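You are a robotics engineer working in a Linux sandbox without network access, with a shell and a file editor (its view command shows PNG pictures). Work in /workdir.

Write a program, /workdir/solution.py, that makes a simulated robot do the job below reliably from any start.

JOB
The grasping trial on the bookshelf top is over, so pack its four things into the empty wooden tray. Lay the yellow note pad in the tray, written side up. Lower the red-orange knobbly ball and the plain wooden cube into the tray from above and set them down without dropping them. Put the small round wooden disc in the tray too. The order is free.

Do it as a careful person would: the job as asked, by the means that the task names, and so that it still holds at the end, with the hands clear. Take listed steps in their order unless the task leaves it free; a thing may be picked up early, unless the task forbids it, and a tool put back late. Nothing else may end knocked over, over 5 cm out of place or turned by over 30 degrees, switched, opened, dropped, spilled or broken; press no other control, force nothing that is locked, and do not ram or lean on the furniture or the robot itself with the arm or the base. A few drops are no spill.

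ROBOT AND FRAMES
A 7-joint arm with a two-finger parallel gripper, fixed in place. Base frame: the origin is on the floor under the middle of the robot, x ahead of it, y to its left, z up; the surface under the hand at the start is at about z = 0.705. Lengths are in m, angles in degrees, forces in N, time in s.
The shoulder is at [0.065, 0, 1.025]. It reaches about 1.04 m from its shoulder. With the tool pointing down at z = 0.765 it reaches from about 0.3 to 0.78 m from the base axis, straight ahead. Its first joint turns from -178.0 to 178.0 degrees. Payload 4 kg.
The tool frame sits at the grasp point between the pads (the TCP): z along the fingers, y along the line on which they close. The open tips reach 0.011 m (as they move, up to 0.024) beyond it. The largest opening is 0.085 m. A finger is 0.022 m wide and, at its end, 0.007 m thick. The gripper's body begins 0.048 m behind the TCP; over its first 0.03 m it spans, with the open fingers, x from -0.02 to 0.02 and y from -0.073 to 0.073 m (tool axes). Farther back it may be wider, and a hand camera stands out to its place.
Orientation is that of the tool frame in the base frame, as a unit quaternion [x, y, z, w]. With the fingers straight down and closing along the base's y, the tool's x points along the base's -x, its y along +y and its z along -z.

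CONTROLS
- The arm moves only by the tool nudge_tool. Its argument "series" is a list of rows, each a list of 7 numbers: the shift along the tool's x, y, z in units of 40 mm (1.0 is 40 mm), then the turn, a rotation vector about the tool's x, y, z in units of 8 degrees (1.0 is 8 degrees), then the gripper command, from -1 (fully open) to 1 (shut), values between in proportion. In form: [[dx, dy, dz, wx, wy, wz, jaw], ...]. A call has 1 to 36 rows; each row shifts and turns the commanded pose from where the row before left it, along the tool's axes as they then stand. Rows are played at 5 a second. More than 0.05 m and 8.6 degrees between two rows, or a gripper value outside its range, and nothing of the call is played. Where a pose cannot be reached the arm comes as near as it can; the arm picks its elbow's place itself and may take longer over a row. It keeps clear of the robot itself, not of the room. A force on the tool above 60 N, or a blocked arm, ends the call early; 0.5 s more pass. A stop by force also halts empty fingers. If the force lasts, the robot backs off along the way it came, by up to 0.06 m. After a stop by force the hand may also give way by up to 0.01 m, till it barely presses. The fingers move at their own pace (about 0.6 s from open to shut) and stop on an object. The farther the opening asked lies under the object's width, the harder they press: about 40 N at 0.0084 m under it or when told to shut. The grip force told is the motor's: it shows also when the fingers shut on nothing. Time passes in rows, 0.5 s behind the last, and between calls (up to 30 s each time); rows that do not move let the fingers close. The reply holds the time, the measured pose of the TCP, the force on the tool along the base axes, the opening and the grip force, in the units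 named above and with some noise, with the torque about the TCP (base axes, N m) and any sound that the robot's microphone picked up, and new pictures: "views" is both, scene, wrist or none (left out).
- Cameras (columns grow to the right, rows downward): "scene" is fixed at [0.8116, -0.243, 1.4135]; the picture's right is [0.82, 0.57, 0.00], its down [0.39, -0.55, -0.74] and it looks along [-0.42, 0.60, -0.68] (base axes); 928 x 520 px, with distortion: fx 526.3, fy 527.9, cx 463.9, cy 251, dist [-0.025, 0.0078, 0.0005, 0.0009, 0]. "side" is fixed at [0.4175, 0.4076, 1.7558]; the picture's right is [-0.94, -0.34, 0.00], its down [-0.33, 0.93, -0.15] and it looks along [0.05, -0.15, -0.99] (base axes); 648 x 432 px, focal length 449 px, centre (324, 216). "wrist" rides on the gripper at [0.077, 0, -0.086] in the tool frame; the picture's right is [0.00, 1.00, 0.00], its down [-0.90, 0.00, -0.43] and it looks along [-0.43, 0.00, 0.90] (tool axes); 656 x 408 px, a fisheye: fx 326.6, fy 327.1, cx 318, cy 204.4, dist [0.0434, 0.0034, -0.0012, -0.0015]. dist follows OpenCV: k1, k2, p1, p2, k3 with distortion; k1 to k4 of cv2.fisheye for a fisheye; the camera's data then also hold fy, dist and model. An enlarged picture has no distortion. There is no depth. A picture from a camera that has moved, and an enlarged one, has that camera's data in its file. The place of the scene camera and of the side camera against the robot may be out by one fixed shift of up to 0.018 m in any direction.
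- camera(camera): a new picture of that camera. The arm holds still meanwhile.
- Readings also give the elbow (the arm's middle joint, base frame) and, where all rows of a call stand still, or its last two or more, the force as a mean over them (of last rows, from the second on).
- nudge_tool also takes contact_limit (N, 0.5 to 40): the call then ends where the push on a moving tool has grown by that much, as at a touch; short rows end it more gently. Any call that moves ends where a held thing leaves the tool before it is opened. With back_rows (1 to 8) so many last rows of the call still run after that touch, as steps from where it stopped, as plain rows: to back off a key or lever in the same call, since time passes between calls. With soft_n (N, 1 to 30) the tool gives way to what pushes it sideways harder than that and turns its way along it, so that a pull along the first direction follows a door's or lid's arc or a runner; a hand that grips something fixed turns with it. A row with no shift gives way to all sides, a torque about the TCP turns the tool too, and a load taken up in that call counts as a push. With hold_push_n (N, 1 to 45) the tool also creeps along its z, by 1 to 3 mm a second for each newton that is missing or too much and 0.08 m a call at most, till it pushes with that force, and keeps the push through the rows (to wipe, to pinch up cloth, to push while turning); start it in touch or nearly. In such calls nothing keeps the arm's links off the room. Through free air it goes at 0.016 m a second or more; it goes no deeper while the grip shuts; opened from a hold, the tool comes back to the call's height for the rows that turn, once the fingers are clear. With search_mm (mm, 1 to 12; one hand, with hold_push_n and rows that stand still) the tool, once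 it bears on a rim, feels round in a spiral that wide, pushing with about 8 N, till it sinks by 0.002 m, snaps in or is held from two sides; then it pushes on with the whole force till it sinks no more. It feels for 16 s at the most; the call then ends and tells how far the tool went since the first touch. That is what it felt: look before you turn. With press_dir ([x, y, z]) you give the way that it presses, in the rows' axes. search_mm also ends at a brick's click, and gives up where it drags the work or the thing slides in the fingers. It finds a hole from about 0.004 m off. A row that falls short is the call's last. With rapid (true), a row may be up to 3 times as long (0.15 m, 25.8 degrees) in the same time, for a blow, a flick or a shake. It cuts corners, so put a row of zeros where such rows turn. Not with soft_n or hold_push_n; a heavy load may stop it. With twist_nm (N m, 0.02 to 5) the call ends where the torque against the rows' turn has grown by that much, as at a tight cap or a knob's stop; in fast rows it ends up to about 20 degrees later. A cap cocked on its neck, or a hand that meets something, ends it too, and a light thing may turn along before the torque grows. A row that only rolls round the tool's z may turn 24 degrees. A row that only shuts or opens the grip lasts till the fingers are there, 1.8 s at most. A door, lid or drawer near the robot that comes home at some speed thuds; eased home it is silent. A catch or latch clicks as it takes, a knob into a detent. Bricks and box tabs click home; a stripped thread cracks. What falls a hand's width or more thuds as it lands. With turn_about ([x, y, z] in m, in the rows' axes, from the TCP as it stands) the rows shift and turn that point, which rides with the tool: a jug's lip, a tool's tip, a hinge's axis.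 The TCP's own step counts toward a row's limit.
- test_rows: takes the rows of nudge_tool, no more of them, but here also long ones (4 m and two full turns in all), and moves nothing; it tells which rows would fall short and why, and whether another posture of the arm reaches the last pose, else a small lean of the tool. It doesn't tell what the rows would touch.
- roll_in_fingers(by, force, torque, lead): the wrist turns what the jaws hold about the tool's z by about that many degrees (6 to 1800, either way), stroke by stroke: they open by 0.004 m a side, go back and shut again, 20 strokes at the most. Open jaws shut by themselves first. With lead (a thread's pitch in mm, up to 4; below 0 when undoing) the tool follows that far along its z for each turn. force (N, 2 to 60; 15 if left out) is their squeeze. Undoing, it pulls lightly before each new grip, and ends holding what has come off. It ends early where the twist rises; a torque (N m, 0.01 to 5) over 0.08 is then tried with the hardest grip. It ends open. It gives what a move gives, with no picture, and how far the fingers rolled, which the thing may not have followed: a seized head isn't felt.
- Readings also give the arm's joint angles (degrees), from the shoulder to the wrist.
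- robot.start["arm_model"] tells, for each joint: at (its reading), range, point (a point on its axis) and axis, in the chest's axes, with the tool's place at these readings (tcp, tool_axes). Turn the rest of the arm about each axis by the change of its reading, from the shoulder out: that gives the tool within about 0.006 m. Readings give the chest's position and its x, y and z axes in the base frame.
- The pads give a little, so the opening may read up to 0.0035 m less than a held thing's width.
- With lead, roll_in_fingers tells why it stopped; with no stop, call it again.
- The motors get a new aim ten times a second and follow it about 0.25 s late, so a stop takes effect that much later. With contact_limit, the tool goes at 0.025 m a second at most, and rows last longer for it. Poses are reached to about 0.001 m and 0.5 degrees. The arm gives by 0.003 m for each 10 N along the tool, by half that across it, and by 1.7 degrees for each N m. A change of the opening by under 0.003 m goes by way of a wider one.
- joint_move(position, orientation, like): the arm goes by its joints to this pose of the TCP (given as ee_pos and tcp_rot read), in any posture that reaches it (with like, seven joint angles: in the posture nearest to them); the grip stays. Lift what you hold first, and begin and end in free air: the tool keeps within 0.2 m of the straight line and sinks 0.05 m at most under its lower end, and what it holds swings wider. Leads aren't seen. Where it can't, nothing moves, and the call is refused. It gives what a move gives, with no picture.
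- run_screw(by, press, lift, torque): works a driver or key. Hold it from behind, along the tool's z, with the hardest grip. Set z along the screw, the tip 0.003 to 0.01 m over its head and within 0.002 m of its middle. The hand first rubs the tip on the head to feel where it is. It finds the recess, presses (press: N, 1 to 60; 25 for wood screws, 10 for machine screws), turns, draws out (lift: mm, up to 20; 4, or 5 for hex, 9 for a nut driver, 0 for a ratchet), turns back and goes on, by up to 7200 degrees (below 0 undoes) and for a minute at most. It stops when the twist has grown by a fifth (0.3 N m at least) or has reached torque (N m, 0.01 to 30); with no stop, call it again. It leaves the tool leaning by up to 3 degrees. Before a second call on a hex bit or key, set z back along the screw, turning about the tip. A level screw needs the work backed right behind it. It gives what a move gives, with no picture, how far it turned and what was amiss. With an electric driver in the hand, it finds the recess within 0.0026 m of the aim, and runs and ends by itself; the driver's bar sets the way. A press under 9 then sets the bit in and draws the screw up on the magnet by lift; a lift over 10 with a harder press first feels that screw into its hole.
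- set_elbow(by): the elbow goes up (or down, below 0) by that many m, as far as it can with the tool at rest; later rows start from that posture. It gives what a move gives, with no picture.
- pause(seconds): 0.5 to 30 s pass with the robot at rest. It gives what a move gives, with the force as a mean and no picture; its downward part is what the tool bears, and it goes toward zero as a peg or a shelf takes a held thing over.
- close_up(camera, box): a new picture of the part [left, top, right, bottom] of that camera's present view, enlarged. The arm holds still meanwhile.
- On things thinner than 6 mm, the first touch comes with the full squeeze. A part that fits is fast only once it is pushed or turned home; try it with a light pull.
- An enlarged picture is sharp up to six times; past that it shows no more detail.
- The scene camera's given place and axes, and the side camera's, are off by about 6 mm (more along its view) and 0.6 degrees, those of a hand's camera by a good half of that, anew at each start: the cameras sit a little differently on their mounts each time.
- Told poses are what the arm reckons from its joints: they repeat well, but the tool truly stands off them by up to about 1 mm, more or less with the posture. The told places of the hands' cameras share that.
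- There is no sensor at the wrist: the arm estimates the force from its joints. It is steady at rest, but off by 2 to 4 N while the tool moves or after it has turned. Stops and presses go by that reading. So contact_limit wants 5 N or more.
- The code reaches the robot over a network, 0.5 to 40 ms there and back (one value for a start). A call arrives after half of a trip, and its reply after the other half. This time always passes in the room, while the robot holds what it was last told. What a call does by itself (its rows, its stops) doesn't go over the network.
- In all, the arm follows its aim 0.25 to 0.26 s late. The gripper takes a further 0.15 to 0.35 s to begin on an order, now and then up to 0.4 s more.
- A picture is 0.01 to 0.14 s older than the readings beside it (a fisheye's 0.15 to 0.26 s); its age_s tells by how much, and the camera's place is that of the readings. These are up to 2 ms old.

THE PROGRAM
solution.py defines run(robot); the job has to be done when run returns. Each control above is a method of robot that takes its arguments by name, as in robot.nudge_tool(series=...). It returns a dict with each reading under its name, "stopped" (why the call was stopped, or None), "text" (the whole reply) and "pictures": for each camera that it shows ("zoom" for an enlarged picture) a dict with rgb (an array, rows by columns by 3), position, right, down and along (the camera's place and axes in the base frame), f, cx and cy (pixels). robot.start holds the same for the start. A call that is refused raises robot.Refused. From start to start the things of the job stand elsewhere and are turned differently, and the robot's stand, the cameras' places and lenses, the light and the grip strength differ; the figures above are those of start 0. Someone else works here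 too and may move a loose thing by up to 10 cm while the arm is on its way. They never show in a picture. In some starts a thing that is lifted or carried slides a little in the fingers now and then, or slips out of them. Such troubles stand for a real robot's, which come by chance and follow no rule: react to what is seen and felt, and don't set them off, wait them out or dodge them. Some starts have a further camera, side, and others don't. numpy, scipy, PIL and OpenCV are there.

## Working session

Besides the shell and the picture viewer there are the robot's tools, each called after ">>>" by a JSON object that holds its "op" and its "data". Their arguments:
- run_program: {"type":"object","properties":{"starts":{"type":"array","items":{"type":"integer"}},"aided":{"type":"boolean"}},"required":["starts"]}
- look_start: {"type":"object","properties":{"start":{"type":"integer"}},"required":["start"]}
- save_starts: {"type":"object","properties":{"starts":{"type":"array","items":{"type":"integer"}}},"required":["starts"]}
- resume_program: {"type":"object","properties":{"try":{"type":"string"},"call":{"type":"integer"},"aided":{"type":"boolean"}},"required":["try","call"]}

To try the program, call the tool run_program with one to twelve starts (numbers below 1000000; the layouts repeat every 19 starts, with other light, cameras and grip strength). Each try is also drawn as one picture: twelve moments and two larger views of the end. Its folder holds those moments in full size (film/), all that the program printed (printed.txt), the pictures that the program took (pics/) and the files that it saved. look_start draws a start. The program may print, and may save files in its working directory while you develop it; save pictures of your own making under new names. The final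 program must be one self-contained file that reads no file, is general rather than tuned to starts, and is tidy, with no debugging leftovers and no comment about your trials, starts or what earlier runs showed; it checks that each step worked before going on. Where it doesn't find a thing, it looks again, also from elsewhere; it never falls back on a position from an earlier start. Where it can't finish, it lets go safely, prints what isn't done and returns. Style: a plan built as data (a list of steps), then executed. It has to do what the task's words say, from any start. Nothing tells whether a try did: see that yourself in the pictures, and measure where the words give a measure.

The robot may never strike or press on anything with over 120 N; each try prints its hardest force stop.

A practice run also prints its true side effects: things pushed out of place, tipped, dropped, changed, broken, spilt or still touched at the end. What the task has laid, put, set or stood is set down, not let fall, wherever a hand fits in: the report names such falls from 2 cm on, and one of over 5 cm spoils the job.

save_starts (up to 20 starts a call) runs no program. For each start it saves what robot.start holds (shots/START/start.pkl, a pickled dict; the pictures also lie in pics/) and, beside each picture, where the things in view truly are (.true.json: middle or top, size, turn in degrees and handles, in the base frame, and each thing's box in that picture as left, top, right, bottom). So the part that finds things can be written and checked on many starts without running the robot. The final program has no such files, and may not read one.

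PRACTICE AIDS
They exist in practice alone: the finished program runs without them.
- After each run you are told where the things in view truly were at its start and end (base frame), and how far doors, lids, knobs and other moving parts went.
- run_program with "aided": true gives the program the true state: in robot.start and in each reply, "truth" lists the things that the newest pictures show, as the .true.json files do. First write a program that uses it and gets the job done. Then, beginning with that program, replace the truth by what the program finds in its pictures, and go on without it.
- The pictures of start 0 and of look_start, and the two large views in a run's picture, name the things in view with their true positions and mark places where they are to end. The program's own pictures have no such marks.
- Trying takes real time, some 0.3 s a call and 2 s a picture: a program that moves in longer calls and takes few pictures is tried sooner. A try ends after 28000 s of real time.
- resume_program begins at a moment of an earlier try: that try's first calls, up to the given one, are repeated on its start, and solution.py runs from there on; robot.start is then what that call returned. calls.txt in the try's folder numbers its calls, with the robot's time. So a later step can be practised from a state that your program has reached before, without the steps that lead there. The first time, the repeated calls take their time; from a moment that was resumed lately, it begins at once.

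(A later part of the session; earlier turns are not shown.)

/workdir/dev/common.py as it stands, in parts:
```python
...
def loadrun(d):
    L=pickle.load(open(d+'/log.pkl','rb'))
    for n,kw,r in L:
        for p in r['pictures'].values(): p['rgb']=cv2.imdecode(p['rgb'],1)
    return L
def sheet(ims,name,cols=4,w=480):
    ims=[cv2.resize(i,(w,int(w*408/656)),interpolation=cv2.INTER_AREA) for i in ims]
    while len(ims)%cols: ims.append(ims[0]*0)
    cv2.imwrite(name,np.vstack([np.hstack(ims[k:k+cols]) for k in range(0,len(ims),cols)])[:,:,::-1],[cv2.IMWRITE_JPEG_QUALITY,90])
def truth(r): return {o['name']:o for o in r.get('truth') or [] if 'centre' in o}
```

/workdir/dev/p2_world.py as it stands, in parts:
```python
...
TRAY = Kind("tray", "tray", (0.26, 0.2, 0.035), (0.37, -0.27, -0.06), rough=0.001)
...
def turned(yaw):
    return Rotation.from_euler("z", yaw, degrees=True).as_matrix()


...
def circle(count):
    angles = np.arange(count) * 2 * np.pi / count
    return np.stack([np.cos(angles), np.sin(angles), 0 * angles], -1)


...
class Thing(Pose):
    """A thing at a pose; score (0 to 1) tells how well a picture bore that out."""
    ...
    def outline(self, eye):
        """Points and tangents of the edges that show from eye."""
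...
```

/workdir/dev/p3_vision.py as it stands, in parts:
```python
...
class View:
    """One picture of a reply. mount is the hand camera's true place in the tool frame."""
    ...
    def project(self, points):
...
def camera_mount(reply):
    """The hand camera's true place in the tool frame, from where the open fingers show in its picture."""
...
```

```bash
cd /workdir/dev; cat p7_job.py logwrap.py common.py lib.py t_map.py
```

```text
# ---------------------------------------------------------------------------------------------
# The steps of the job
# ---------------------------------------------------------------------------------------------

TRAVEL_Z = SHELF_Z + 0.15                    # the empty hand clears everything on the shelf from here up
GAZE = np.array([-0.26, 0.0, 0.966])         # the hand camera's line of sight past the fingers (tool frame)
SURE, LIKELY = 0.6, 0.4                      # scores: for a new find, and for a thing seen where it was expected
NUDGE = (0.006, 0.006, 0, 0, 0, 0.08)        # spans within which a known thing is measured again


class Packer:
    """Knows where the things were last seen and does the steps of the plan."""

    def __init__(self, robot):
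        self.robot, self.arm, self.surroundings = robot, Arm(robot), Surroundings()
        self.fixed_cameras = [camera for camera in robot.start["pictures"] if camera != "wrist"]
        self.things = {}
        self.mount = None
        self.in_hand = None      # the held thing, in the tool frame

    # Looking

    def ground(self, kind):
        """The height that kind stands on, as a function of the place."""
        tray = None if kind is TRAY else self.things.get(TRAY)
        return lambda point: SHELF_Z + (TRAY_FLOOR if tray and tray.covers(point) else 0.0)

    def in_tray(self, thing):
        tray = self.things[TRAY]
        return tray.covers(thing.hull, -TRAY_WALL / 2).all() and thing.foot < tray.top - 0.01

    def packed(self, but=None):
        return [thing for kind, thing in self.things.items() if kind not in (TRAY, but) and self.in_tray(thing)]

    def space(self, near, but):
        return Space(self.surroundings, list(self.things.values()), near, but)

    def look(self):
        return View(self.arm.picture("wrist"), "wrist", self.mount)

    def look_down_at(self, point):
        """Takes the empty hand above a place and looks at it."""
        point = np.array([*point[:2], SHELF_Z + 0.02])
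        for lean in range(10, 50, 5):
            axes = tool_axes(bearing(point), lean)
            pose = Pose(point - axes @ (0.27 * GAZE + self.mount), axes).no_lower_than(TRAVEL_Z)
            if np.linalg.norm((pose.placed(WRIST) - SHOULDER)[:2]) < 0.55:
                break
        self.arm.asked_opening = FULL_OPENING
        self.arm.move(self.arm.pose.no_lower_than(TRAVEL_Z), pose)
        view = self.look()
        self.surroundings.add(view)
        return view

    def sightings(self, views, kind):
        """Where the fixed cameras' views suggest that kind is, the likeliest first."""
        found = [thing for view in views for thing in detect(view, kind, SHOULDER, 0.95, self.ground(kind))]
        return sorted(found, key=lambda thing: -thing.score)

    def places_to_look(self, kind):
        """Where it was last seen, where the fixed cameras now see something like it, then all over the shelf."""
        if kind in self.things:
            yield self.things[kind].centre
        views = [View(self.arm.picture(camera), camera) for camera in self.fixed_cameras]
        yield from [thing.centre for thing in self.sightings(views, kind)[:4] if thing.score > LIKELY]
        spots = SHOULDER * [1, 1, 0] + SHELF_Z * UP + np.concatenate([0.45 * circle(16), 0.67 * circle(24)])
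        wood = np.max([view.at(cv2.blur(view.likeness(SHELF_TINT), (61, 61)), spots) for view in views], 0)
        yield from sorted(spots[wood > 0.2], key=lambda spot: np.linalg.norm(spot - self.arm.pose.centre))[:8]

    def search(self, kind):
        """Finds kind with the hand camera from straight above, and returns that view."""
        for place in self.places_to_look(kind):
            for _ in range(3):
                view = self.look_down_at(place)
                found = detect(view, kind, place, 0.25, self.ground(kind))
                dbg("  search", kind.name, place, [(f.centre.round(4), round(f.score, 2)) for f in found[:2]])
                if not found or found[0].score < LIKELY:
                    break
                if np.linalg.norm((found[0].centre - place)[:2]) > 0.05:
                    place = found[0].centre
                elif found[0].score > SURE:
                    self.things[kind] = found[0]
                    return view
                else:
                    break
        self.things.pop(kind, None)
        raise Trouble(f"the {kind.name} is nowhere to be seen")

    def look_into_tray(self):
        """Measures the tray and what lies in it, and returns the view."""
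        view = self.search(TRAY)
        tray = self.things[TRAY]
        for kind in ORDER:
            found = detect(view, kind, tray.centre, 0.2, self.ground(kind))
            if found and found[0].score > SURE:
                self.things[kind] = found[0]
            elif kind in self.things and self.in_tray(self.things[kind]):
                self.things[kind] = fit(view, self.things[kind], NUDGE)
        dbg("  tray holds", [(t.kind.name, t.centre.round(4), round(t.score, 2)) for t in self.packed()])
        return view

    # Holding

    @property
    def held(self):
        return self.in_hand.carried(ORIGIN, self.arm.pose)

    def grips(self, kind):
        return -0.006 < self.arm.opening - (kind.size[0] - kind.give) < 0.004 + kind.give

    def check_hold(self):
        """Measures how the held thing sits in the fingers now, and returns the view past it."""
        if not self.grips(self.in_hand.kind):
            raise Trouble("it slipped out of the fingers")
        view = self.look()
        seen = fit(view, self.held, (0.005, 0.005, 0.012, 0, 0, 0), share=0.5)
        seen = fit(view, seen, (0.002, 0.002, 0.002, 0.08, 0.08, 0), share=0.5)
        dbg("  hold", self.arm.reply["t"], (view.tool.local(seen.centre) * 1000).round(1), round(seen.tilt, 1), round(seen.score, 2), self.arm.opening)
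        if seen.score > LIKELY:
            self.in_hand = seen.carried(view.tool, ORIGIN)
        view.hide(self.held.hull)
        return view

    def tray_stands(self, view):
        """Whether the tray is still where it was measured."""
        seen = fit(view, self.things[TRAY], NUDGE, share=0.2)
        dbg("  tray", ((seen.centre - self.things[TRAY].centre) * 1000).round(1), round(seen.score, 2))
        return seen.score > LIKELY

    def carrying_height(self, start, goal):
        """How high the foot of a carried thing has to be to pass over all that stands between two points."""
        things = [thing for kind, thing in self.things.items() if kind is not self.in_hand.kind]
        tops = SHELF_Z + self.surroundings.heights(list(self.things.values()))
        for thing in things:
            tops = np.maximum(tops, thing.top * thing.covers(self.surroundings.cells))
        offsets, way = (self.surroundings.cells - start)[..., :2], (goal - start)[:2]
        aside = offsets - np.clip(offsets @ way / (way @ way + 1e-9), 0, 1)[..., None] * way
        below = tops[np.linalg.norm(aside, axis=-1) < self.in_hand.kind.half[0] + 0.03]
        return max(below.max(), self.things[TRAY].top) + 0.025

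    def place_for_held(self):
        kind, tray = self.in_hand.kind, self.things[TRAY]
        slot = choose_slot(kind, tray, self.packed(but=kind))
        place, clearance = choose_place(self.space(tray.centre, kind), self.held, self.arm.pose, tray, slot)
        dbg("  place", place.centre.round(4), slot.round(4), round(clearance, 4))
        if clearance < 0:
            raise Trouble("the tray has no room for it within reach")
        return place

    def let_go(self):
        """Opens the fingers just enough and draws the hand straight up."""
        kind, self.things[self.in_hand.kind] = self.in_hand.kind, self.held
        self.arm.set_opening(opening_for(kind))
        self.in_hand = None
        self.arm.move(self.arm.pose.raised(0.07), speed=0.08)

    # The steps

    def survey(self, _):
        """Finds the things roughly in the fixed cameras, takes up a good posture and calibrates the hand camera."""
        views = [View(self.robot.start, camera) for camera in self.fixed_cameras]
        for kind in (TRAY, *ORDER):
            self.things.update({kind: thing for thing in self.sightings(views, kind)[:1] if thing.score > LIKELY})
        self.arm.reset(towards=self.things.get(TRAY, self.arm.pose).centre)
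        replies = (self.robot.start, self.arm.picture("wrist"), self.arm.picture("wrist"))
        self.mount = np.median([camera_mount(reply) for reply in replies], 0)
        dbg("  mount", self.mount * 1000, self.arm.reply["joint angles"])

    def locate(self, kind):
        """Measures the tray and then the thing from above."""
        self.look_into_tray()
        self.search(kind)

    def grasp(self, kind):
        """Comes down on the thing in stages, measuring it again at each, and closes the fingers on it."""
        thing = self.things[kind]
        slot = choose_slot(kind, self.things[TRAY], self.packed(but=kind))
        pose, clearance = choose_grasp(self.space(thing.centre, kind), thing, slot)
        dbg("  grasp", pose.centre.round(4), round(heading(pose.axes[:, 0])), round(np.degrees(np.arcsin(pose.axes[2, 0]))), round(clearance, 4))
        if clearance < ROOM / 2:
            for side in circle(4) @ turned(bearing(thing.centre) + 45).T:
                self.look_down_at(thing.centre + 0.1 * side)
            pose, clearance = choose_grasp(self.space(thing.centre, kind), thing, slot)
            dbg("  grasp", pose.centre.round(4), round(heading(pose.axes[:, 0])), round(np.degrees(np.arcsin(pose.axes[2, 0]))), round(clearance, 4))
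        if clearance < -0.002:
            raise Trouble("the fingers have no room round it")
        self.arm.asked_opening = opening_for(kind)
        tips = pose.placed(hand_points(opening_for(kind)))[:, 2].min()
        self.arm.move(pose.no_lower_than(TRAVEL_Z - 0.02), pose.raised(0.075))
        for lift in (thing.top + 0.01 - tips, 0.0, None):
            seen = fit(self.look(), thing, NUDGE, share=0.5)
            dbg("  stage", self.arm.reply["t"], ((seen.centre - thing.centre) * 1000).round(1), (self.arm.pose.local(seen.centre) * 1000).round(1), round(seen.score, 2))
            if seen.score < LIKELY or np.linalg.norm(seen.centre - thing.centre) > 0.005:
                raise Trouble("it has moved")
            pose, thing = pose.carried(thing, seen), seen
            if lift is not None and self.arm.feel(pose.raised(lift)):
                raise Trouble("the hand met something on its way down")
        self.things[kind], self.in_hand = thing, thing.carried(self.arm.pose, ORIGIN)
        self.arm.set_opening(kind.size[0] - kind.give - 0.012)
        dbg("  grip", self.arm.opening, self.arm.reply["gripper_force"], self.arm.reply["joint angles"])
        if not self.grips(kind):
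            raise Trouble("the fingers did not close on it")

    def carry(self, _):
        """Lifts the thing clear of all on its way and takes it over its place in the tray."""
        start, place = self.arm.pose, self.place_for_held()
        height = self.carrying_height(start.centre, place.centre)
        dbg("  height", round(height - SHELF_Z, 3))
        self.arm.move(start.raised(height - self.held.foot), speed=0.08)
        self.check_hold()
        lifted = self.arm.pose.raised(height - self.held.foot)
        self.arm.move(lifted, place.no_lower_than(lifted.centre[2]), speed=0.12)

    def set_down(self, _):
        """Lowers the thing till it touches the tray's floor, and only then lets go."""
        floor = SHELF_Z + TRAY_FLOOR
        if not self.tray_stands(self.check_hold()):
            raise Trouble("the tray has moved")
        place = self.place_for_held()
        self.arm.move(place.no_lower_than(self.arm.pose.centre[2]), speed=0.08)
        self.arm.feel(place.raised(0.012))
        self.tray_stands(self.check_hold())
        touched = self.arm.feel(place.raised(-0.008), speed=0.01)
        self.check_hold()
        dbg("  down", touched, round(self.held.foot - floor, 4), (self.arm.pose.centre - place.centre).round(4))
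        if not touched or self.held.foot > floor + 0.005:
            raise Trouble("it did not come down on the tray's floor")
        self.let_go()

    def confirm(self, kind):
        """Sees that the thing lies in the tray as it should."""
        view = self.look_into_tray()
        thing = self.things.get(kind)
        if thing is None or thing.score < LIKELY or not self.in_tray(thing):
            raise Trouble("it is not in the tray")
        if kind is PAD and not shows_writing(view, thing):
            raise Trouble("its written side is not up")

    def withdraw(self, _):
        self.arm.move(self.arm.pose.no_lower_than(TRAVEL_Z))

    def recover(self):
        """After a step that failed: sets down what is still held and takes the open hand up."""
        if self.in_hand and self.grips(self.in_hand.kind):
            self.arm.feel(self.arm.pose.raised(SHELF_Z - 0.005 - self.held.foot), speed=0.015)
            self.let_go()
        self.in_hand = None
        self.arm.move(self.arm.pose.raised(0.07), speed=0.08)


ORIGIN = Pose(np.zeros(3), np.eye(3))
ORDER = (PAD, DISC, CUBE, BALL)
Step = namedtuple("Step", "action kind")


def packing_steps(kind):
    return [Step(action, kind) for action in ("locate", "grasp", "carry", "set_down", "confirm")]


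def run(robot):
    packer, failures = Packer(robot), Counter()
    plan = [Step("survey", None)] + [step for kind in ORDER for step in packing_steps(kind)]
    while plan:
        step = plan.pop(0)
        dbg(step.action, step.kind and step.kind.name, packer.arm.reply["t"])
        try:
            getattr(packer, step.action)(step.kind)
        except (Trouble, robot.Refused) as trouble:
            print("TROUBLE", step.action, step.kind.name, packer.arm.reply["t"], str(trouble)[:100])
            dbg("TROUBLE", trouble)
            packer.recover()
            failures[step.kind] += 1
            plan = [other for other in plan if other.kind is not step.kind]
            if failures[step.kind] < 5:
                plan += packing_steps(step.kind)


# ---- development wrapper (not part of the final program) ----
_run = run
def run(robot):
    import pickle, time as _t
    log = []
    import builtins, functools
    globals()['dbg'] = functools.partial(builtins.print, file=open('dbg.txt', 'w'), flush=True)
    class W:
        Refused = robot.Refused
        start = robot.start
        def __getattr__(self, name):
            f = getattr(robot, name)
            def g(**kw):
                r = f(**kw)
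                log.append((name, kw, r))
                return r
            return g
    log.append(('start', {}, robot.start))
    try:
        _run(W())
    finally:
        import cv2, copy
        out = []
        for n, kw, r in log:
            r = dict(r)
            r['pictures'] = {c: {**p, 'rgb': cv2.imencode('.png', p['rgb'])[1]} for c, p in (r.get('pictures') or {}).items()}
            out.append((n, kw, r))
        pickle.dump(out, open('log.pkl', 'wb'))
        print('cpu', round(_t.process_time(), 1))
import pickle, json, numpy as np, os
def load(i):
    s=pickle.load(open(f'/workdir/shots/{i}/start.pkl','rb'))
    t=json.load(open(f'/workdir/shots/{i}/pics/000_scene.true.json'))['things']
    T={}
    for o in t:
        if 'centre' in o: T.setdefault(o['name'],o)
    return s,T
import cv2, glob
def loadrun(d):
    L=pickle.load(open(d+'/log.pkl','rb'))
    for n,kw,r in L:
        for p in r['pictures'].values(): p['rgb']=cv2.imdecode(p['rgb'],1)
    return L
def sheet(ims,name,cols=4,w=480):
    ims=[cv2.resize(i,(w,int(w*408/656)),interpolation=cv2.INTER_AREA) for i in ims]
    while len(ims)%cols: ims.append(ims[0]*0)
    cv2.imwrite(name,np.vstack([np.hstack(ims[k:k+cols]) for k in range(0,len(ims),cols)])[:,:,::-1],[cv2.IMWRITE_JPEG_QUALITY,90])
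def truth(r): return {o['name']:o for o in r.get('truth') or [] if 'centre' in o}
import glob as _g
for _f in sorted(_g.glob('/workdir/dev/p[0-9]_*.py')): exec(compile(open(_f).read(),_f,'exec'))
from common import *
np.set_printoptions(precision=2,suppress=True,linewidth=200)
NAMES={PAD:'note pad',CUBE:'wooden cube',DISC:'wooden disc',BALL:'knobbly ball',TRAY:'block tray'}
from lib import *
import time
cal=pickle.load(open('cal.pkl','rb')); ims=[]
for d in ['../runs/007_start10','../runs/007_start9','../runs/006_start5']:
    L=loadrun(d); S=Surroundings(); T=truth(L[0][2])
    things=[Thing(np.array(T[n]['centre']),turned(T[n].get('yaw',0)),k) for k,n in NAMES.items()]
    R=[r for n,k,r in L[1:] if 'wrist' in r['pictures'] and r['ee_pos'][2]>0.85]
    for sel in (R[3:5],R[5:]):
        t=time.time()
        for r in sel: S.add(View(r,'wrist',cal[d]))
        t1=time.time(); sp=Space(S,things,things[0].centre,PAD); print((t1-t)/len(sel),time.time()-t1)
        h=S.heights(things); im=np.zeros(h.shape+(3,),np.uint8); im[S.shelf(things)]=(120,80,40); im[S.bare&S.shelf(things)]=(160,110,60); im[sp.wall<0]=(60,60,60)
        im[h>0]=cv2.applyColorMap(np.uint8(h/0.15*255),cv2.COLORMAP_JET)[h>0][:,::-1]
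        ims.append(cv2.resize(im[180:350,150:330],None,fx=3,fy=3,interpolation=0))
cv2.imwrite('v1.jpg',np.vstack([np.hstack(ims[0::2]),np.hstack(ims[1::2])])[:,:,::-1])
```

View /workdir/start0/pics/000_scene.png

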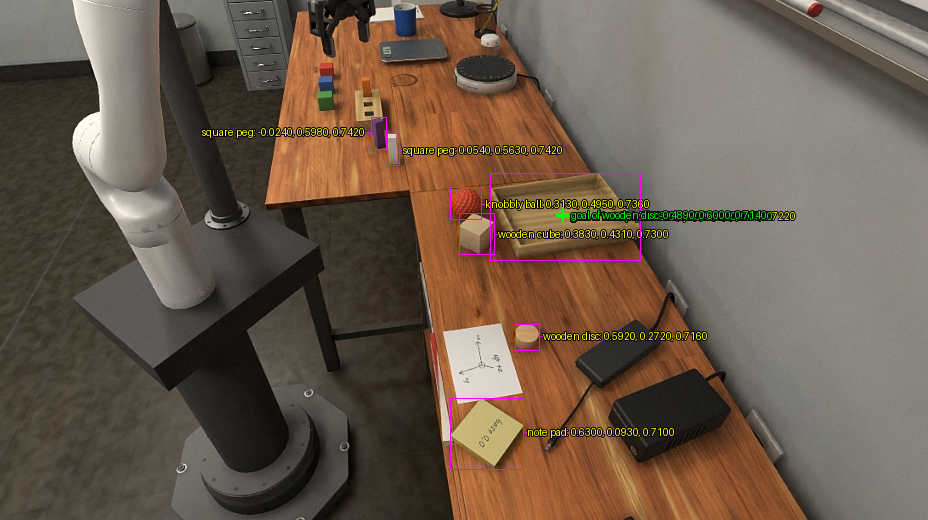

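View /workdir/dev/v1.jpg

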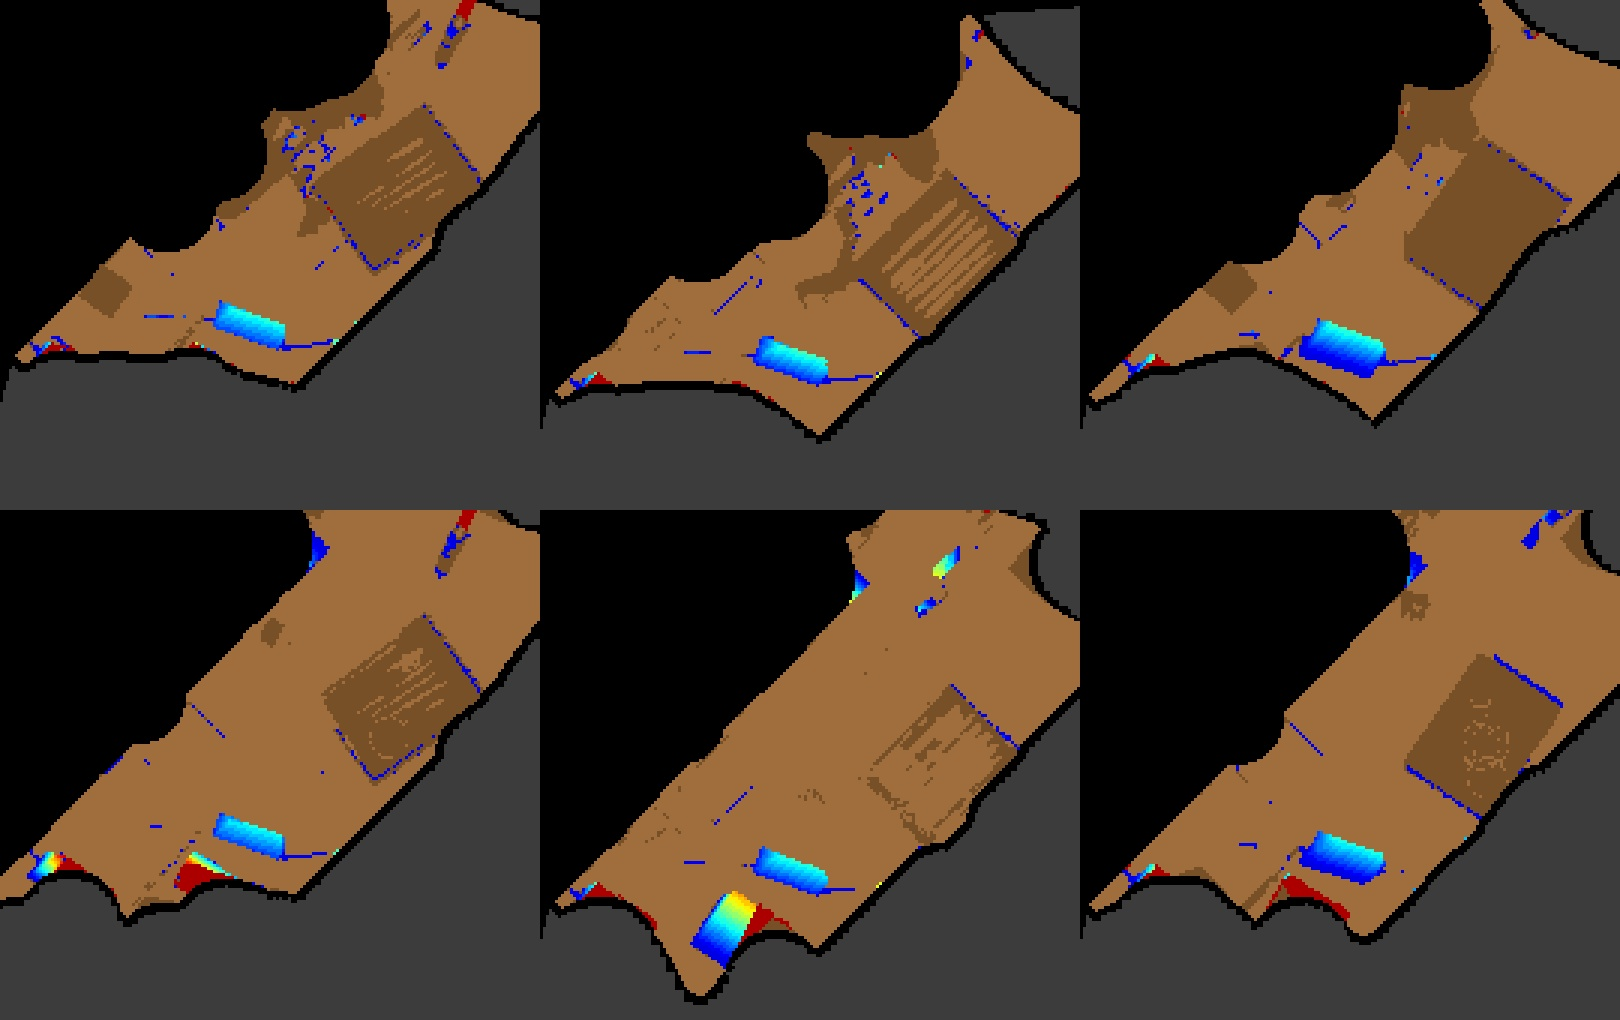

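>>> {"op": "run_program", "data": {"starts": [0,10], "aided": true}}

```text
start 0: the program ran to its end; ended at 332 s after 214 calls; force stops 0; side effects: none; picture: runs/008_start0/film.png
truly, at the start (base frame, m): note pad middle [0.63, 0.093, 0.71], turned -91.0 degrees; block tray top [0.489, 0.6, 0.71], turned 49.0 degrees; knobbly ball middle [0.313, 0.495, 0.736]; wooden cube middle [0.383, 0.431, 0.73], turned 90.0 degrees; wooden disc middle [0.592, 0.272, 0.716], turned -93.0 degrees; block tray middle [0.489, 0.6, 0.722], turned 49.0 degrees; square peg middle [0.054, 0.563, 0.742], turned -55.0 degrees; square peg middle [-0.024, 0.598, 0.742], turned -25.0 degrees
truly, at the end (base frame, m): note pad middle [0.487, 0.533, 0.716], turned 49.0 degrees; block tray top [0.489, 0.6, 0.71], turned 49.0 degrees; knobbly ball middle [0.474, 0.641, 0.742]; wooden cube middle [0.549, 0.624, 0.736], turned 49.0 degrees; wooden disc middle [0.417, 0.577, 0.722], turned -41.0 degrees; block tray middle [0.489, 0.6, 0.722], turned 49.0 degrees; board marker middle [0.704, 0.64, 1.217], turned -135.0 degrees; marker cap middle [0.708, 0.602, 1.217], turned 45.0 degrees; power adapter plug middle [0.756, 0.64, 0.56], turned -45.0 degrees; power adapter cord middle [0.762, 0.548, 0.584]; marker cap middle [0.74, 0.603, 1.217], turned -135.0 degrees; power adapter middle [0.731, 0.331, 0.716], turned -19.0 degrees; book middle [0.342, 0.452, 0.505], turned -44.0 degrees; board marker middle [0.749, 0.56, 1.217], turned 45.0 degrees; square peg middle [0.054, 0.563, 0.742], turned -55.0 degrees
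truly, parts that move: joystick turns from -20 (shut) to 20 (open) degrees: -0 at the start, -0 to -0 on the way, -0 at the end; controller power button slides from 0 (shut) to 2 (open) mm: -0 at the start, -0 to -0 on the way, -0 at the end; supply power button slides from 0 (shut) to 2 (open) mm: -0 at the start, -0 to -0 on the way, -0 at the end; controller auto button slides from 0 (shut) to 2 (open) mm: -0 at the start, -0 to -0 on the way, -0 at the end; controller zero button slides from 0 (shut) to 2 (open) mm: -0 at the start, -0 to -0 on the way, -0 at the end
TROUBLE set_down wooden disc 69.2 the tray has moved
TROUBLE set_down knobbly ball 144.9 it did not come down on the tray's floor
TROUBLE set_down knobbly ball 214.3 it did not come down on the tray's floor
TROUBLE set_down knobbly ball 252.1 it did not come down on the tray's floor
TROUBLE set_down knobbly ball 288.1 it did not come down on the tray's floor
TROUBLE set_down knobbly ball 324.8 it did not come down on the tray's floor
cpu 40.9

start 10: the program ran to its end; ended at 286 s after 195 calls; force stops 0; side effects: none; picture: runs/008_start10/film.png
truly, at the start (base frame, m): note pad middle [0.558, 0.009, 0.71], turned -125.0 degrees; block tray top [0.35, 0.593, 0.71], turned 126.0 degrees; knobbly ball middle [0.207, 0.46, 0.736]; wooden cube middle [0.228, 0.351, 0.73], turned -36.0 degrees; wooden disc middle [0.399, 0.25, 0.716], turned 134.0 degrees; block tray middle [0.35, 0.593, 0.722], turned 126.0 degrees; axis sketch middle [0.445, 0.159, 0.705], its own corners [[0.359, 0.172, 0.705], [0.46, 0.073, 0.705], [0.532, 0.146, 0.705], [0.43, 0.245, 0.705]], 100% lying open; barrel plug middle [0.608, 0.101, 0.71], turned -94.0 degrees; adapter lead middle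 [0.612, 0.172, 0.71]; joystick middle [0.694, -0.074, 0.793], turned to -0.0 degrees (shut -20.0, open 20.0); controller power button middle [0.721, -0.003, 0.751], slid to -0.0 (shut 0.0, open 0.002); controller auto button middle [0.737, -0.015, 0.751], slid to -0.0 (shut 0.0, open 0.002); power adapter middle [0.625, 0.296, 0.716], turned -19.0 degrees; joystick controller middle [0.718, -0.042, 0.734], turned -36.0 degrees; controller zero button middle [0.754, -0.026, 0.751], slid to -0.0 (shut 0.0, open 0.002)
truly, at the end (base frame, m): note pad middle [0.35, 0.527, 0.716], turned -54.0 degrees; block tray top [0.351, 0.593, 0.71], turned 126.0 degrees; knobbly ball middle [0.35, 0.662, 0.742]; wooden cube middle [0.417, 0.575, 0.736], turned -54.0 degrees; wooden disc middle [0.287, 0.613, 0.722], turned -100.0 degrees; block tray middle [0.351, 0.593, 0.722], turned 126.0 degrees; square peg middle [0.099, 0.679, 0.742], turned -55.0 degrees; marker cap middle [0.425, 0.76, 1.217], turned 45.0 degrees; board marker middle [0.467, 0.719, 1.217], turned 45.0 degrees; square peg middle [0.021, 0.714, 0.742], turned -25.0 degrees; board marker middle [0.598, 0.604, 1.217], turned -135.0 degrees; marker cap middle [0.601, 0.567, 1.217], turned 45.0 degrees; power adapter plug middle [0.65, 0.605, 0.56], turned -45.0 degrees; marker cap middle [0.634, 0.568, 1.217], turned -135.0 degrees
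truly, parts that move: joystick turns from -20 (shut) to 20 (open) degrees: -0 at the start, -0 to -0 on the way, -0 at the end; controller power button slides from 0 (shut) to 2 (open) mm: -0 at the start, -0 to -0 on the way, -0 at the end; controller auto button slides from 0 (shut) to 2 (open) mm: -0 at the start, -0 to -0 on the way, -0 at the end; controller zero button slides from 0 (shut) to 2 (open) mm: -0 at the start, -0 to -0 on the way, -0 at the end; supply power button slides from 0 (shut) to 2 (open) mm: -0 at the start, -0 to -0 on the way, -0 at the end
TROUBLE set_down knobbly ball 150.3 it did not come down on the tray's floor
TROUBLE set_down knobbly ball 182.4 it did not come down on the tray's floor
TROUBLE set_down knobbly ball 214.6 it did not come down on the tray's floor
TROUBLE set_down knobbly ball 246.8 it did not come down on the tray's floor
TROUBLE set_down knobbly ball 279.1 it did not come down on the tray's floor
cpu 28.9
```

```bash
cd /workdir/runs; cut -c1-220 008_start0/dbg.txt | head -150
```

```text
survey None 0.0
  mount [ 79.02776878   3.50748693 -83.44396884] [54.9, 20.5, -0.5, 98.9, 0.1, 60.7, 0.1]
locate note pad 10.2
  search tray [0.47785565 0.60908268 0.7225    ] [(array([0.4895, 0.6001, 0.7225]), 0.84), (array([0.5415, 0.6605, 0.7225]), 0.45)]
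  tray holds []
  search note pad [0.61880875 0.10378422 0.7105    ] [(array([0.6301, 0.0924, 0.7105]), 0.98), (array([0.5679, 0.1621, 0.7105]), 0.48)]
grasp note pad 17.4
  grasp [0.6301 0.0924 0.7213] -2 0 0.0275
  stage 19.6 [-0.3  0.5  0. ] [ 0.9 -0.  85.5] 0.97
  stage 23.0 [ 0.3 -0.1  0. ] [ 0.6 -0.2 26.9] 0.95
  stage 24.8 [ 0.1 -0.1  0. ] [ 0.2  0.  11. ] 0.95
  grip 0.0762 40.4 [14.8, 57.4, 10.6, 77.7, -12.4, 46.0, -1.8]
carry note pad 26.5
  place [0.4862 0.5327 0.727 ] [0.4846 0.5328 0.7225] 0.0094
  height 0.06
  hold 28.6 [-0.   0.2 11.3] 0.6 0.96 0.0762
set_down note pad 33.9
  hold 33.9 [-0.  -0.2 11.3] 0.2 0.8 0.0762
  tray [2.9 1.1 0. ] 0.72
  place [0.4863 0.5329 0.7273] [0.4846 0.5328 0.7225] 0.0096
  hold 38.1 [ 0.3 -0.1 11.3] 0.3 0.39 0.0762
  tray [12.8 -5.7  0. ] 0.36
  hold 40.5 [ 0.   0.2 11.4] 0.5 0.96 0.0762
  down True 0.0002 [0.0006 0.     0.0008]
confirm note pad 44.1
  search tray [0.48946317 0.60010568 0.7225    ] [(array([0.4892, 0.5998, 0.7225]), 0.85), (array([0.5574, 0.6782, 0.7225]), 0.41)]
  tray holds [('note pad', array([0.4869, 0.5327, 0.716 ]), 0.96)]
locate wooden disc 48.2
  search tray [0.4891701  0.59982801 0.7225    ] [(array([0.4895, 0.5998, 0.7225]), 0.85), (array([0.5575, 0.6783, 0.7225]), 0.39)]
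  tray holds [('note pad', array([0.4871, 0.5326, 0.716 ]), 0.96)]
  search wooden disc [0.58050172 0.28265036 0.716     ] [(array([0.5919, 0.2725, 0.716 ]), 0.98), (array([0.4045, 0.4311, 0.716 ]), 0.29)]
grasp wooden disc 53.9
  grasp [0.5919 0.2725 0.7305] 40 0 0.0153
  stage 56.1 [-0.1 -0.2  0. ] [-0.2 -0.6 89.8] 0.84
  stage 59.1 [-0.   0.2  0. ] [ 0.1  0.4 41.3] 0.88
  stage 61.3 [-0.   0.1  0. ] [-0.1  0.3 14.5] 0.86
  grip 0.0387 39.9 [28.4, 58.5, 2.7, 72.1, -3.0, 49.5, 15.4]
carry wooden disc 62.9
  place [0.4234 0.587  0.736 ] [0.4235 0.5857 0.7225] 0.0126
  height 0.06
  hold 65.0 [-1.5 -0.1 16.4] 0.6 0.89 0.0387
set_down wooden disc 69.2
  hold 69.2 [-1.3 -0.3 16.1] 1.5 0.51 0.0387
  tray [-0.4  0.7  0. ] 0.35
TROUBLE the tray has moved
locate wooden cube 79.7
  search tray [0.48950625 0.59980682 0.7225    ] [(array([0.4911, 0.6019, 0.7225]), 0.87), (array([0.5573, 0.6785, 0.7225]), 0.4)]
  tray holds [('note pad', array([0.4869, 0.5328, 0.716 ]), 0.96), ('wooden disc', array([0.4246, 0.5876, 0.7215]), 0.89)]
  search wooden cube [0.3827186  0.43121963 0.73      ] [(array([0.3834, 0.4316, 0.73  ]), 0.99), (array([0.5123, 0.274 , 0.73  ]), 0.47)]
grasp wooden cube 86.3
  grasp [0.3834 0.4316 0.7364] 90 18 0.0221
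  stage 89.2 [-0.4 -0.1  0. ] [-25.9  -0.3  77.2] 0.89
  stage 91.4 [0.1 0.2 0. ] [-17.1  -0.3  52.6] 0.87
  stage 94.4 [0.1 0.1 0. ] [-2.2 -0.2  6.9] 0.68
  grip 0.0499 40.1 [33.9, 50.2, -18.6, 102.0, 5.1, 16.7, 40.9]
carry wooden cube 96.0
  place [0.548  0.6232 0.7427] [0.557  0.6162 0.7225] 0.0135
  height 0.06
  hold 98.1 [-2.9  0.1  7.8] 0.3 0.6 0.0499
set_down wooden cube 101.6
  hold 101.6 [-3.1 -0.1  8.1] 0.6 0.34 0.0499
  tray [-1.3 -1.3  0. ] 0.6
  place [0.548  0.6236 0.7438] [0.557  0.6162 0.7225] 0.0137
  hold 105.8 [-2.5 -0.1  6.5] 0.7 0.29 0.0499
  tray [-8.2  3.4  0. ] 0.81
  hold 108.8 [-2.8 -0.2  7.5] 0.5 0.27 0.0499
  down True -0.0007 [ 0.0008  0.0009 -0.0006]
confirm wooden cube 112.3
  search tray [0.49109163 0.60187883 0.7225    ] [(array([0.4896, 0.5999, 0.7225]), 0.76), (array([0.5577, 0.6784, 0.7225]), 0.4)]
  tray holds [('note pad', array([0.4872, 0.5328, 0.716 ]), 0.96), ('wooden disc', array([0.425 , 0.5877, 0.7215]), 0.88), ('wooden cube', array([0.5494, 0.6243, 0.7355]), 0.82)]
locate knobbly ball 114.7
  search tray [0.48961556 0.59992436 0.7225    ] [(array([0.4893, 0.5999, 0.7225]), 0.75), (array([0.5572, 0.6784, 0.7225]), 0.39)]
  tray holds [('note pad', array([0.4869, 0.5329, 0.716 ]), 0.95), ('wooden disc', array([0.4246, 0.5877, 0.7215]), 0.89), ('wooden cube', array([0.5491, 0.6243, 0.7355]), 0.82)]
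  search knobbly ball [0.31231318 0.49496492 0.736     ] [(array([0.3128, 0.4953, 0.736 ]), 0.97), (array([0.1317, 0.495 , 0.736 ]), 0.24)]
grasp knobbly ball 119.8
  grasp [0.3128 0.4953 0.7369] 90 18 0.0159
  stage 122.4 [-0.1  0.1  0. ] [-23.8  -0.8  72.1] 0.87
  stage 124.2 [0.2 0.6 0. ] [-17.2   0.6  53.8] 0.83
  stage 127.6 [-0.1  0.3  0. ] [0.1 0.2 1.8] 0.72
  grip 0.0461 39.7 [48.6, 49.5, -14.1, 100.8, 4.1, 15.5, 29.8]
carry knobbly ball 129.4
  place [0.4761 0.64   0.7432] [0.4941 0.6672 0.7225] 0.0075
  height 0.081
  hold 132.3 [ 5.2 -0.  -2.1] 0.1 0.76 0.0454
set_down knobbly ball 135.8
  hold 135.8 [ 5.1 -0.2 -2. ] 0.1 0.74 0.0454
  tray [-1.5 -0.2  0. ] 0.64
  place [0.475  0.6275 0.738 ] [0.4941 0.6672 0.7225] 0.0063
  hold 143.0 [ 5.6 -0.  -2.2] 0.2 0.62 0.0454
  tray [1.6 2.8 0. ] 0.46
  hold 144.9 [ 5.9 -0.2 -3.1] 0.2 0.63 0.0461
  down True 0.0103 [0.0003 0.0005 0.009 ]
TROUBLE it did not come down on the tray's floor
locate wooden disc 152.1
  search tray [0.48929502 0.59990051 0.7225    ] [(array([0.4889, 0.5998, 0.7225]), 0.64), (array([0.5571, 0.6781, 0.7225]), 0.32)]
  tray holds [('note pad', array([0.4865, 0.5326, 0.716 ]), 0.95), ('wooden disc', array([0.4244, 0.5873, 0.7215]), 0.89), ('wooden cube', array([0.5485, 0.624 , 0.7355]), 0.88), ('knobbly ball', array([0.4755, 0.6272, 0
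  search wooden disc [0.42441511 0.58734916 0.7215    ] [(array([0.4251, 0.5873, 0.7215]), 0.89), (array([0.5282, 0.607 , 0.7215]), 0.23)]
grasp wooden disc 156.8
  grasp [0.4251 0.5873 0.7383] 10 18 0.0074
  stage 160.1 [-0.2  0.2  0. ] [-28.   -0.5  87.1] 0.83
  stage 163.1 [-0.1  0.4  0. ] [-13.7  -0.   41.5] 0.75
  stage 165.3 [-0.1 -0.1  0. ] [-5.2 -0.2 15.9] 0.71
  grip 0.0387 39.5 [76.8, 65.0, 27.9, 63.2, -14.1, 44.7, -47.2]
carry wooden disc 167.2
  place [0.419  0.5821 0.7382] [0.4229 0.5858 0.7225] 0.0097
  height 0.093
  hold 169.9 [-6.3  0.1 16.6] 0.6 0.76 0.0387
set_down wooden disc 171.6
  hold 171.6 [-6.3  0.2 17.1] 1.0 0.43 0.0387
  tray [ 0.4 -0.2  0. ] 0.55
  place [0.4155 0.578  0.7397] [0.4229 0.5858 0.7225] 0.011
  hold 177.4 [-6.   0.  16.5] 0.4 0.45 0.0387
  tray [4.5 3.8 0. ] 0.53
  hold 180.3 [-6.3 -0.  17.2] 0.9 0.48 0.0387
  down True -0.0013 [ 0.0009 -0.0002 -0.0009]
confirm wooden disc 183.9
  search tray [0.48891112 0.59984344 0.7225    ] [(array([0.4896, 0.6001, 0.7225]), 0.66), (array([0.5575, 0.6784, 0.7225]), 0.31)]
  tray holds [('note pad', array([0.487 , 0.5329, 0.716 ]), 0.94), ('wooden disc', array([0.4164, 0.5775, 0.7215]), 0.87), ('wooden cube', array([0.5491, 0.6244, 0.7355]), 0.88), ('knobbly ball', array([0.4759, 0.6279, 0
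locate knobbly ball 186.8
  search tray [0.48961289 0.60007198 0.7225    ] [(array([0.4898, 0.6005, 0.7225]), 0.64), (array([0.5578, 0.6786, 0.7225]), 0.31)]
  tray holds [('note pad', array([0.4872, 0.533 , 0.716 ]), 0.97), ('wooden disc', array([0.4165, 0.5776, 0.7215]), 0.89), ('wooden cube', array([0.5491, 0.6246, 0.7355]), 0.86), ('knobbly ball', array([0.476 , 0.6279, 0
  search knobbly ball [0.47600815 0.62788516 0.7415    ] [(array([0.4759, 0.6277, 0.7415]), 0.99), (array([0.4829, 0.619 , 0.7415]), 0.45)]
grasp knobbly ball 191.2
  grasp [0.4759 0.6277 0.7426] -10 24 0.0101
  stage 194.6 [-0.8  0.5  0. ] [-32.   -0.2  69. ] 0.76
  stage 196.4 [ 0.2 -0.2  0. ] [-23.2   0.3  52.8] 0.67
  stage 199.8 [0.5 0.  0. ] [0.6 0.2 1.9] 0.51
  grip 0.0461 40.0 [73.4, 79.2, 37.1, 28.9, -13.8, 69.2, -73.1]
carry knobbly ball 201.6
  place [0.4719 0.636  0.743 ] [0.4946 0.6678 0.7225] 0.012
  height 0.081
  hold 204.7 [ 6.4  0.4 -2.9] 0.1 0.6 0.0454
set_down knobbly ball 206.1
  hold 206.1 [ 6.   0.3 -2.2] 0.1 0.66 0.0454
  tray [4.5 6.1 0. ] 0.62
  place [0.4687 0.6365 0.7371] [0.4946 0.6678 0.7225] 0.0081
  hold 212.3 [ 6.1  0.2 -2.2] 0.1 0.72 0.0454
  tray [-2.1 -2.4  0. ] 0.46
  hold 214.3 [ 6.   0.2 -2.4] 0.2 0.71 0.0454
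  down True 0.0095 [-0.0003  0.0012  0.0093]
TROUBLE it did not come down on the tray's floor
locate knobbly ball 222.6
  search tray [0.4897983  0.60048765 0.7225    ] [(array([0.489 , 0.5999, 0.7225]), 0.64), (array([0.5572, 0.6781, 0.7225]), 0.31)]
  tray holds [('note pad', array([0.4864, 0.5326, 0.716 ]), 0.97), ('wooden disc', array([0.4158, 0.5773, 0.7215]), 0.87), ('wooden cube', array([0.5486, 0.624 , 0.7355]), 0.84), ('knobbly ball', array([0.4698, 0.6377, 0
  search knobbly ball [0.46984334 0.63768516 0.7415    ] [(array([0.4703, 0.6376, 0.7415]), 0.99), (array([0.4799, 0.652 , 0.7415]), 0.3)]
grasp knobbly ball 228.0
  grasp [0.4703 0.6376 0.7426] -10 30 0.0122
  stage 231.6 [-0.8  0.5  0. ] [-38.4  -0.3  65.6] 0.89
  stage 233.4 [0.2 0.4 0. ] [-29.6  -0.1  50.1] 0.72
  stage 236.9 [ 0.3 -0.4  0. ] [-0.1  0.2  0.6] 0.64
```

View /workdir/runs/008_start0/film.png

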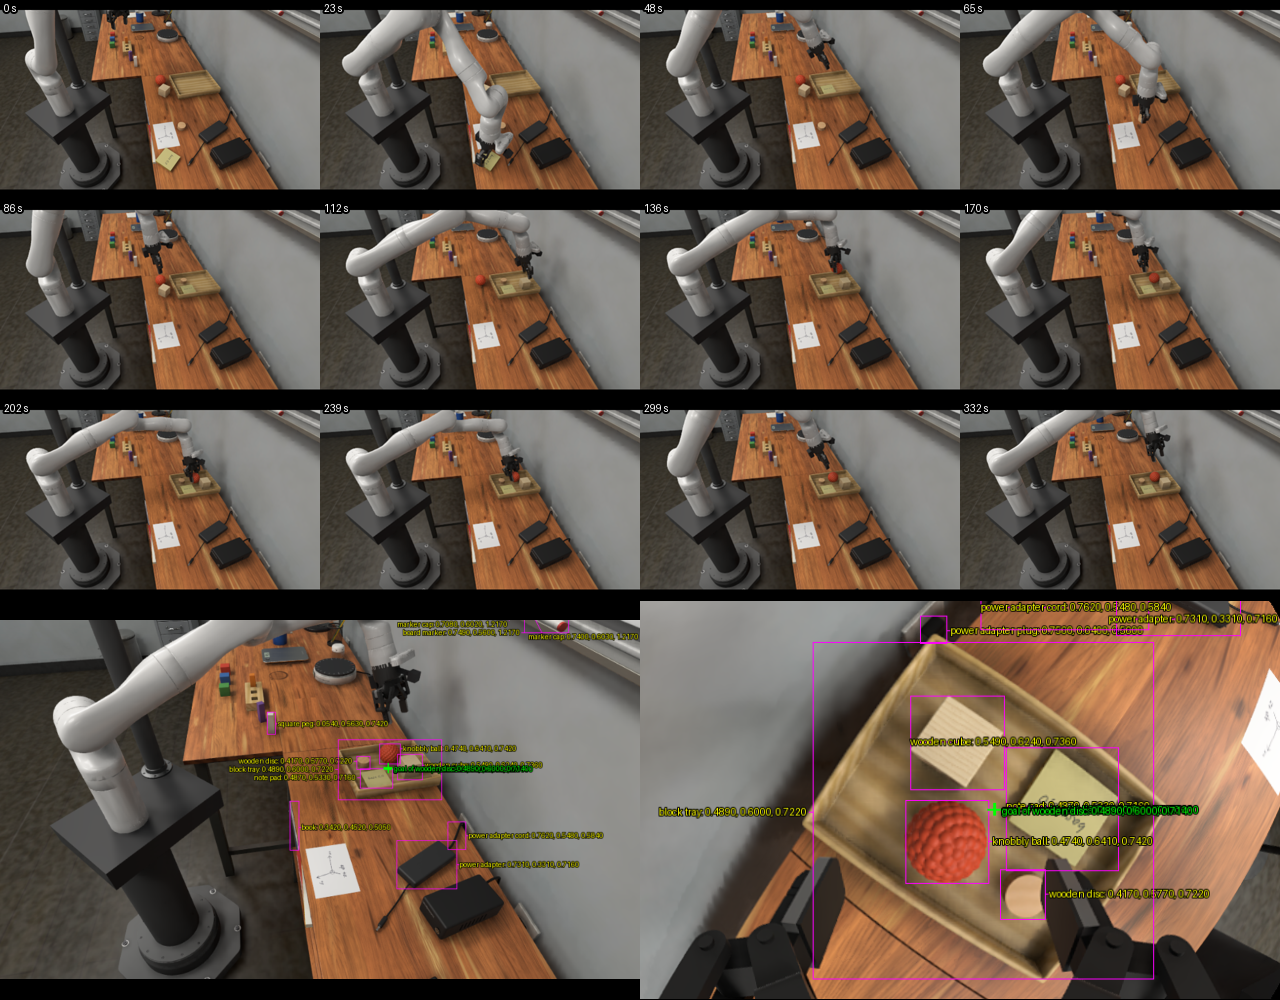

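```bash
cd /workdir/dev; cat > t_hold.py <<'E'
from lib import *
import sys
ims=[]
for d in sys.argv[1:]:
    L=loadrun(d); mount=camera_mount(L[0][2]); T=truth(L[0][2])
    tray=Thing(np.array(T['block tray']['centre']),turned(T['block tray']['yaw']),TRAY)
    for n,k,r in L[1:]:
        if 'wrist' in r['pictures'] and r.get('gripper_force',0)>10 and len(ims)<16:
            v=View(r,'wrist',mount); im=r['pictures']['wrist']['rgb'].copy()
            for p in v.project(tray.outline(v.eye)[0]): cv2.circle(im,tuple(p.astype(int).tolist()),1,(0,255,0),-1)
            cv2.putText(im,str(r['t']),(5,20),0,0.6,(255,255,0)); ims.append(im)
sheet(ims,'v1.jpg')
print([k for k in r], [ (n,list(r)) for n,k,r in L if n=='camera'][0])
E
python3 t_hold.py ../runs/008_start0
```

```text
Traceback (most recent call last):
  File "/workdir/dev/t_hold.py", line 12, in <module>
    sheet(ims,'v1.jpg')
    ~~~~~^^^^^^^^^^^^^^
  File "/workdir/dev/common.py", line 18, in sheet
    cv2.imwrite(name,np.vstack([np.hstack(ims[k:k+cols]) for k in range(0,len(ims),cols)])[:,:,::-1],[cv2.IMWRITE_JPEG_QUALITY,90])
                     ~~~~~~~~~^^^^^^^^^^^^^^^^^^^^^^^^^^^^^^^^^^^^^^^^^^^^^^^^^^^^^^^^^^^^
ValueError: need at least one array to concatenate
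```

```bash
cd /workdir/dev; python3 - <<'E'
from lib import *
L=loadrun('../runs/008_start0')
r=[r for n,k,r in L if n=='camera'][3]
print({k:v for k,v in r.items() if k not in('pictures','truth')}, {k:v for k,v in r['pictures']['wrist'].items() if k!='rgb'})
r=[r for n,k,r in L if n=='nudge_tool'][3]
print({k:v for k,v in r.items() if k not in('pictures','truth')})
E
cat >> common.py <<'E'
_loadrun=loadrun
def loadrun(d):
    out=[]; last={}
    for n,k,r in _loadrun(d):
        last={**last,**r}; out.append((n,k,last))
    return out
E
python3 t_hold.py ../runs/008_start0 | cut -c1-300; sed -n 1,40p ../runs/008_start0/calls.txt | cut -c1-150
```

```text
{'stopped': None, 'text': 'taken', 'taken': ''} {'position': array([0.64, 0.11, 1.  ]), 'right': array([ 0.18, -0.98, -0.  ]), 'down': array([-0.95, -0.18,  0.26]), 'along': array([-0.26, -0.05, -0.96]), 'f': 326.6, 'cx': 318.0, 'cy': 204.4, 'fy': 327.1, 'dist': array([ 0.04,  0.  , -0.  , -0.  ]), 'model': 'fisheye', 'age_s': 0.238}
{'stopped': None, 'text': "t: 23.0\nee_pos: [0.6296, 0.0927, 0.7374]\ntcp_rot: [1.0, -0.013, 0.0, 0.001]\ncontact_force: [-0.6, -1.5, 2.7]\nmean force: [-0.49, -1.38, 2.57]\nmoment: [0.11, -0.13, 0.0]\nopening: 0.0851\ngripper_force: 0.1\njoint angles: [15.0, 55.9, 10.9, 77.7, -12.2, 47.6, -1.9]\nelbow: [0.399, 0.085, 1.2599]\njoints allow a turn about the tool's z of: [200.0, -220.0]\nchest position: [0.0001, -0.0001, 1.0247]\nchest axes: [[1.0, 0.0, 0.0], [0.0, 1.0, 0.0], [0.0, 0.0, 1.0]]", 't': 23.0, 'ee_pos': [0.6296, 0.0927, 0.7374], 'tcp_rot': [1.0, -0.013, 0.0, 0.001], 'contact_force': [-0.6, -1.5, 2.7], 'mean force': [-0.49, -1.38, 2.57], 'moment': [0.11, -0.13, 0.0], 'opening': 0.0851, 'gripper_force': 0.1, 'joint angles': [15.0, 55.9, 10.9, 77.7, -12.2, 47.6, -1.9], 'elbow': [0.399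, 0.085, 1.2599], "joints allow a turn about the tool's z of": [200.0, -220.0], 'chest position': [0.0001, -0.0001, 1.0247], 'chest axes': [[1.0, 0.0, 0.0], [0.0, 1.0, 0.0], [0.0, 0.0, 1.0]]}
['stopped', 'text', 't', 'ee_pos', 'tcp_rot', 'contact_force', 'moment', 'opening', 'gripper_force', 'joint angles', 'elbow', 'chest position', 'chest axes', 'truth', 'pictures', 'arm_model', 'taken', 'mean force', "joints allow a turn about the tool's z of", 'stopped in row 9', 'stopped in row 22',
1 10.2 s joint_move
2 10.3 s camera
3 10.3 s camera
4 13.0 s nudge_tool
5 13.0 s camera
6 17.4 s nudge_tool
7 17.4 s camera
8 19.6 s nudge_tool
9 19.6 s camera
10 23.0 s nudge_tool
11 23.0 s camera
12 24.8 s nudge_tool
13 24.9 s camera
14 26.5 s nudge_tool
15 28.6 s nudge_tool
16 28.7 s camera
17 33.9 s nudge_tool
18 33.9 s camera
19 35.4 s nudge_tool
20 38.1 s nudge_tool
21 38.1 s camera
22 40.5 s nudge_tool
23 40.5 s camera
24 42.1 s nudge_tool
25 44.1 s nudge_tool
26 48.2 s nudge_tool
27 48.3 s camera
28 50.4 s nudge_tool
29 50.4 s camera
30 53.9 s nudge_tool
31 54.0 s camera
32 56.1 s nudge_tool
33 56.1 s camera
34 59.1 s nudge_tool
35 59.1 s camera
36 61.3 s nudge_tool
37 61.3 s camera
38 62.9 s nudge_tool
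39 65.0 s nudge_tool
40 65.0 s camera
```

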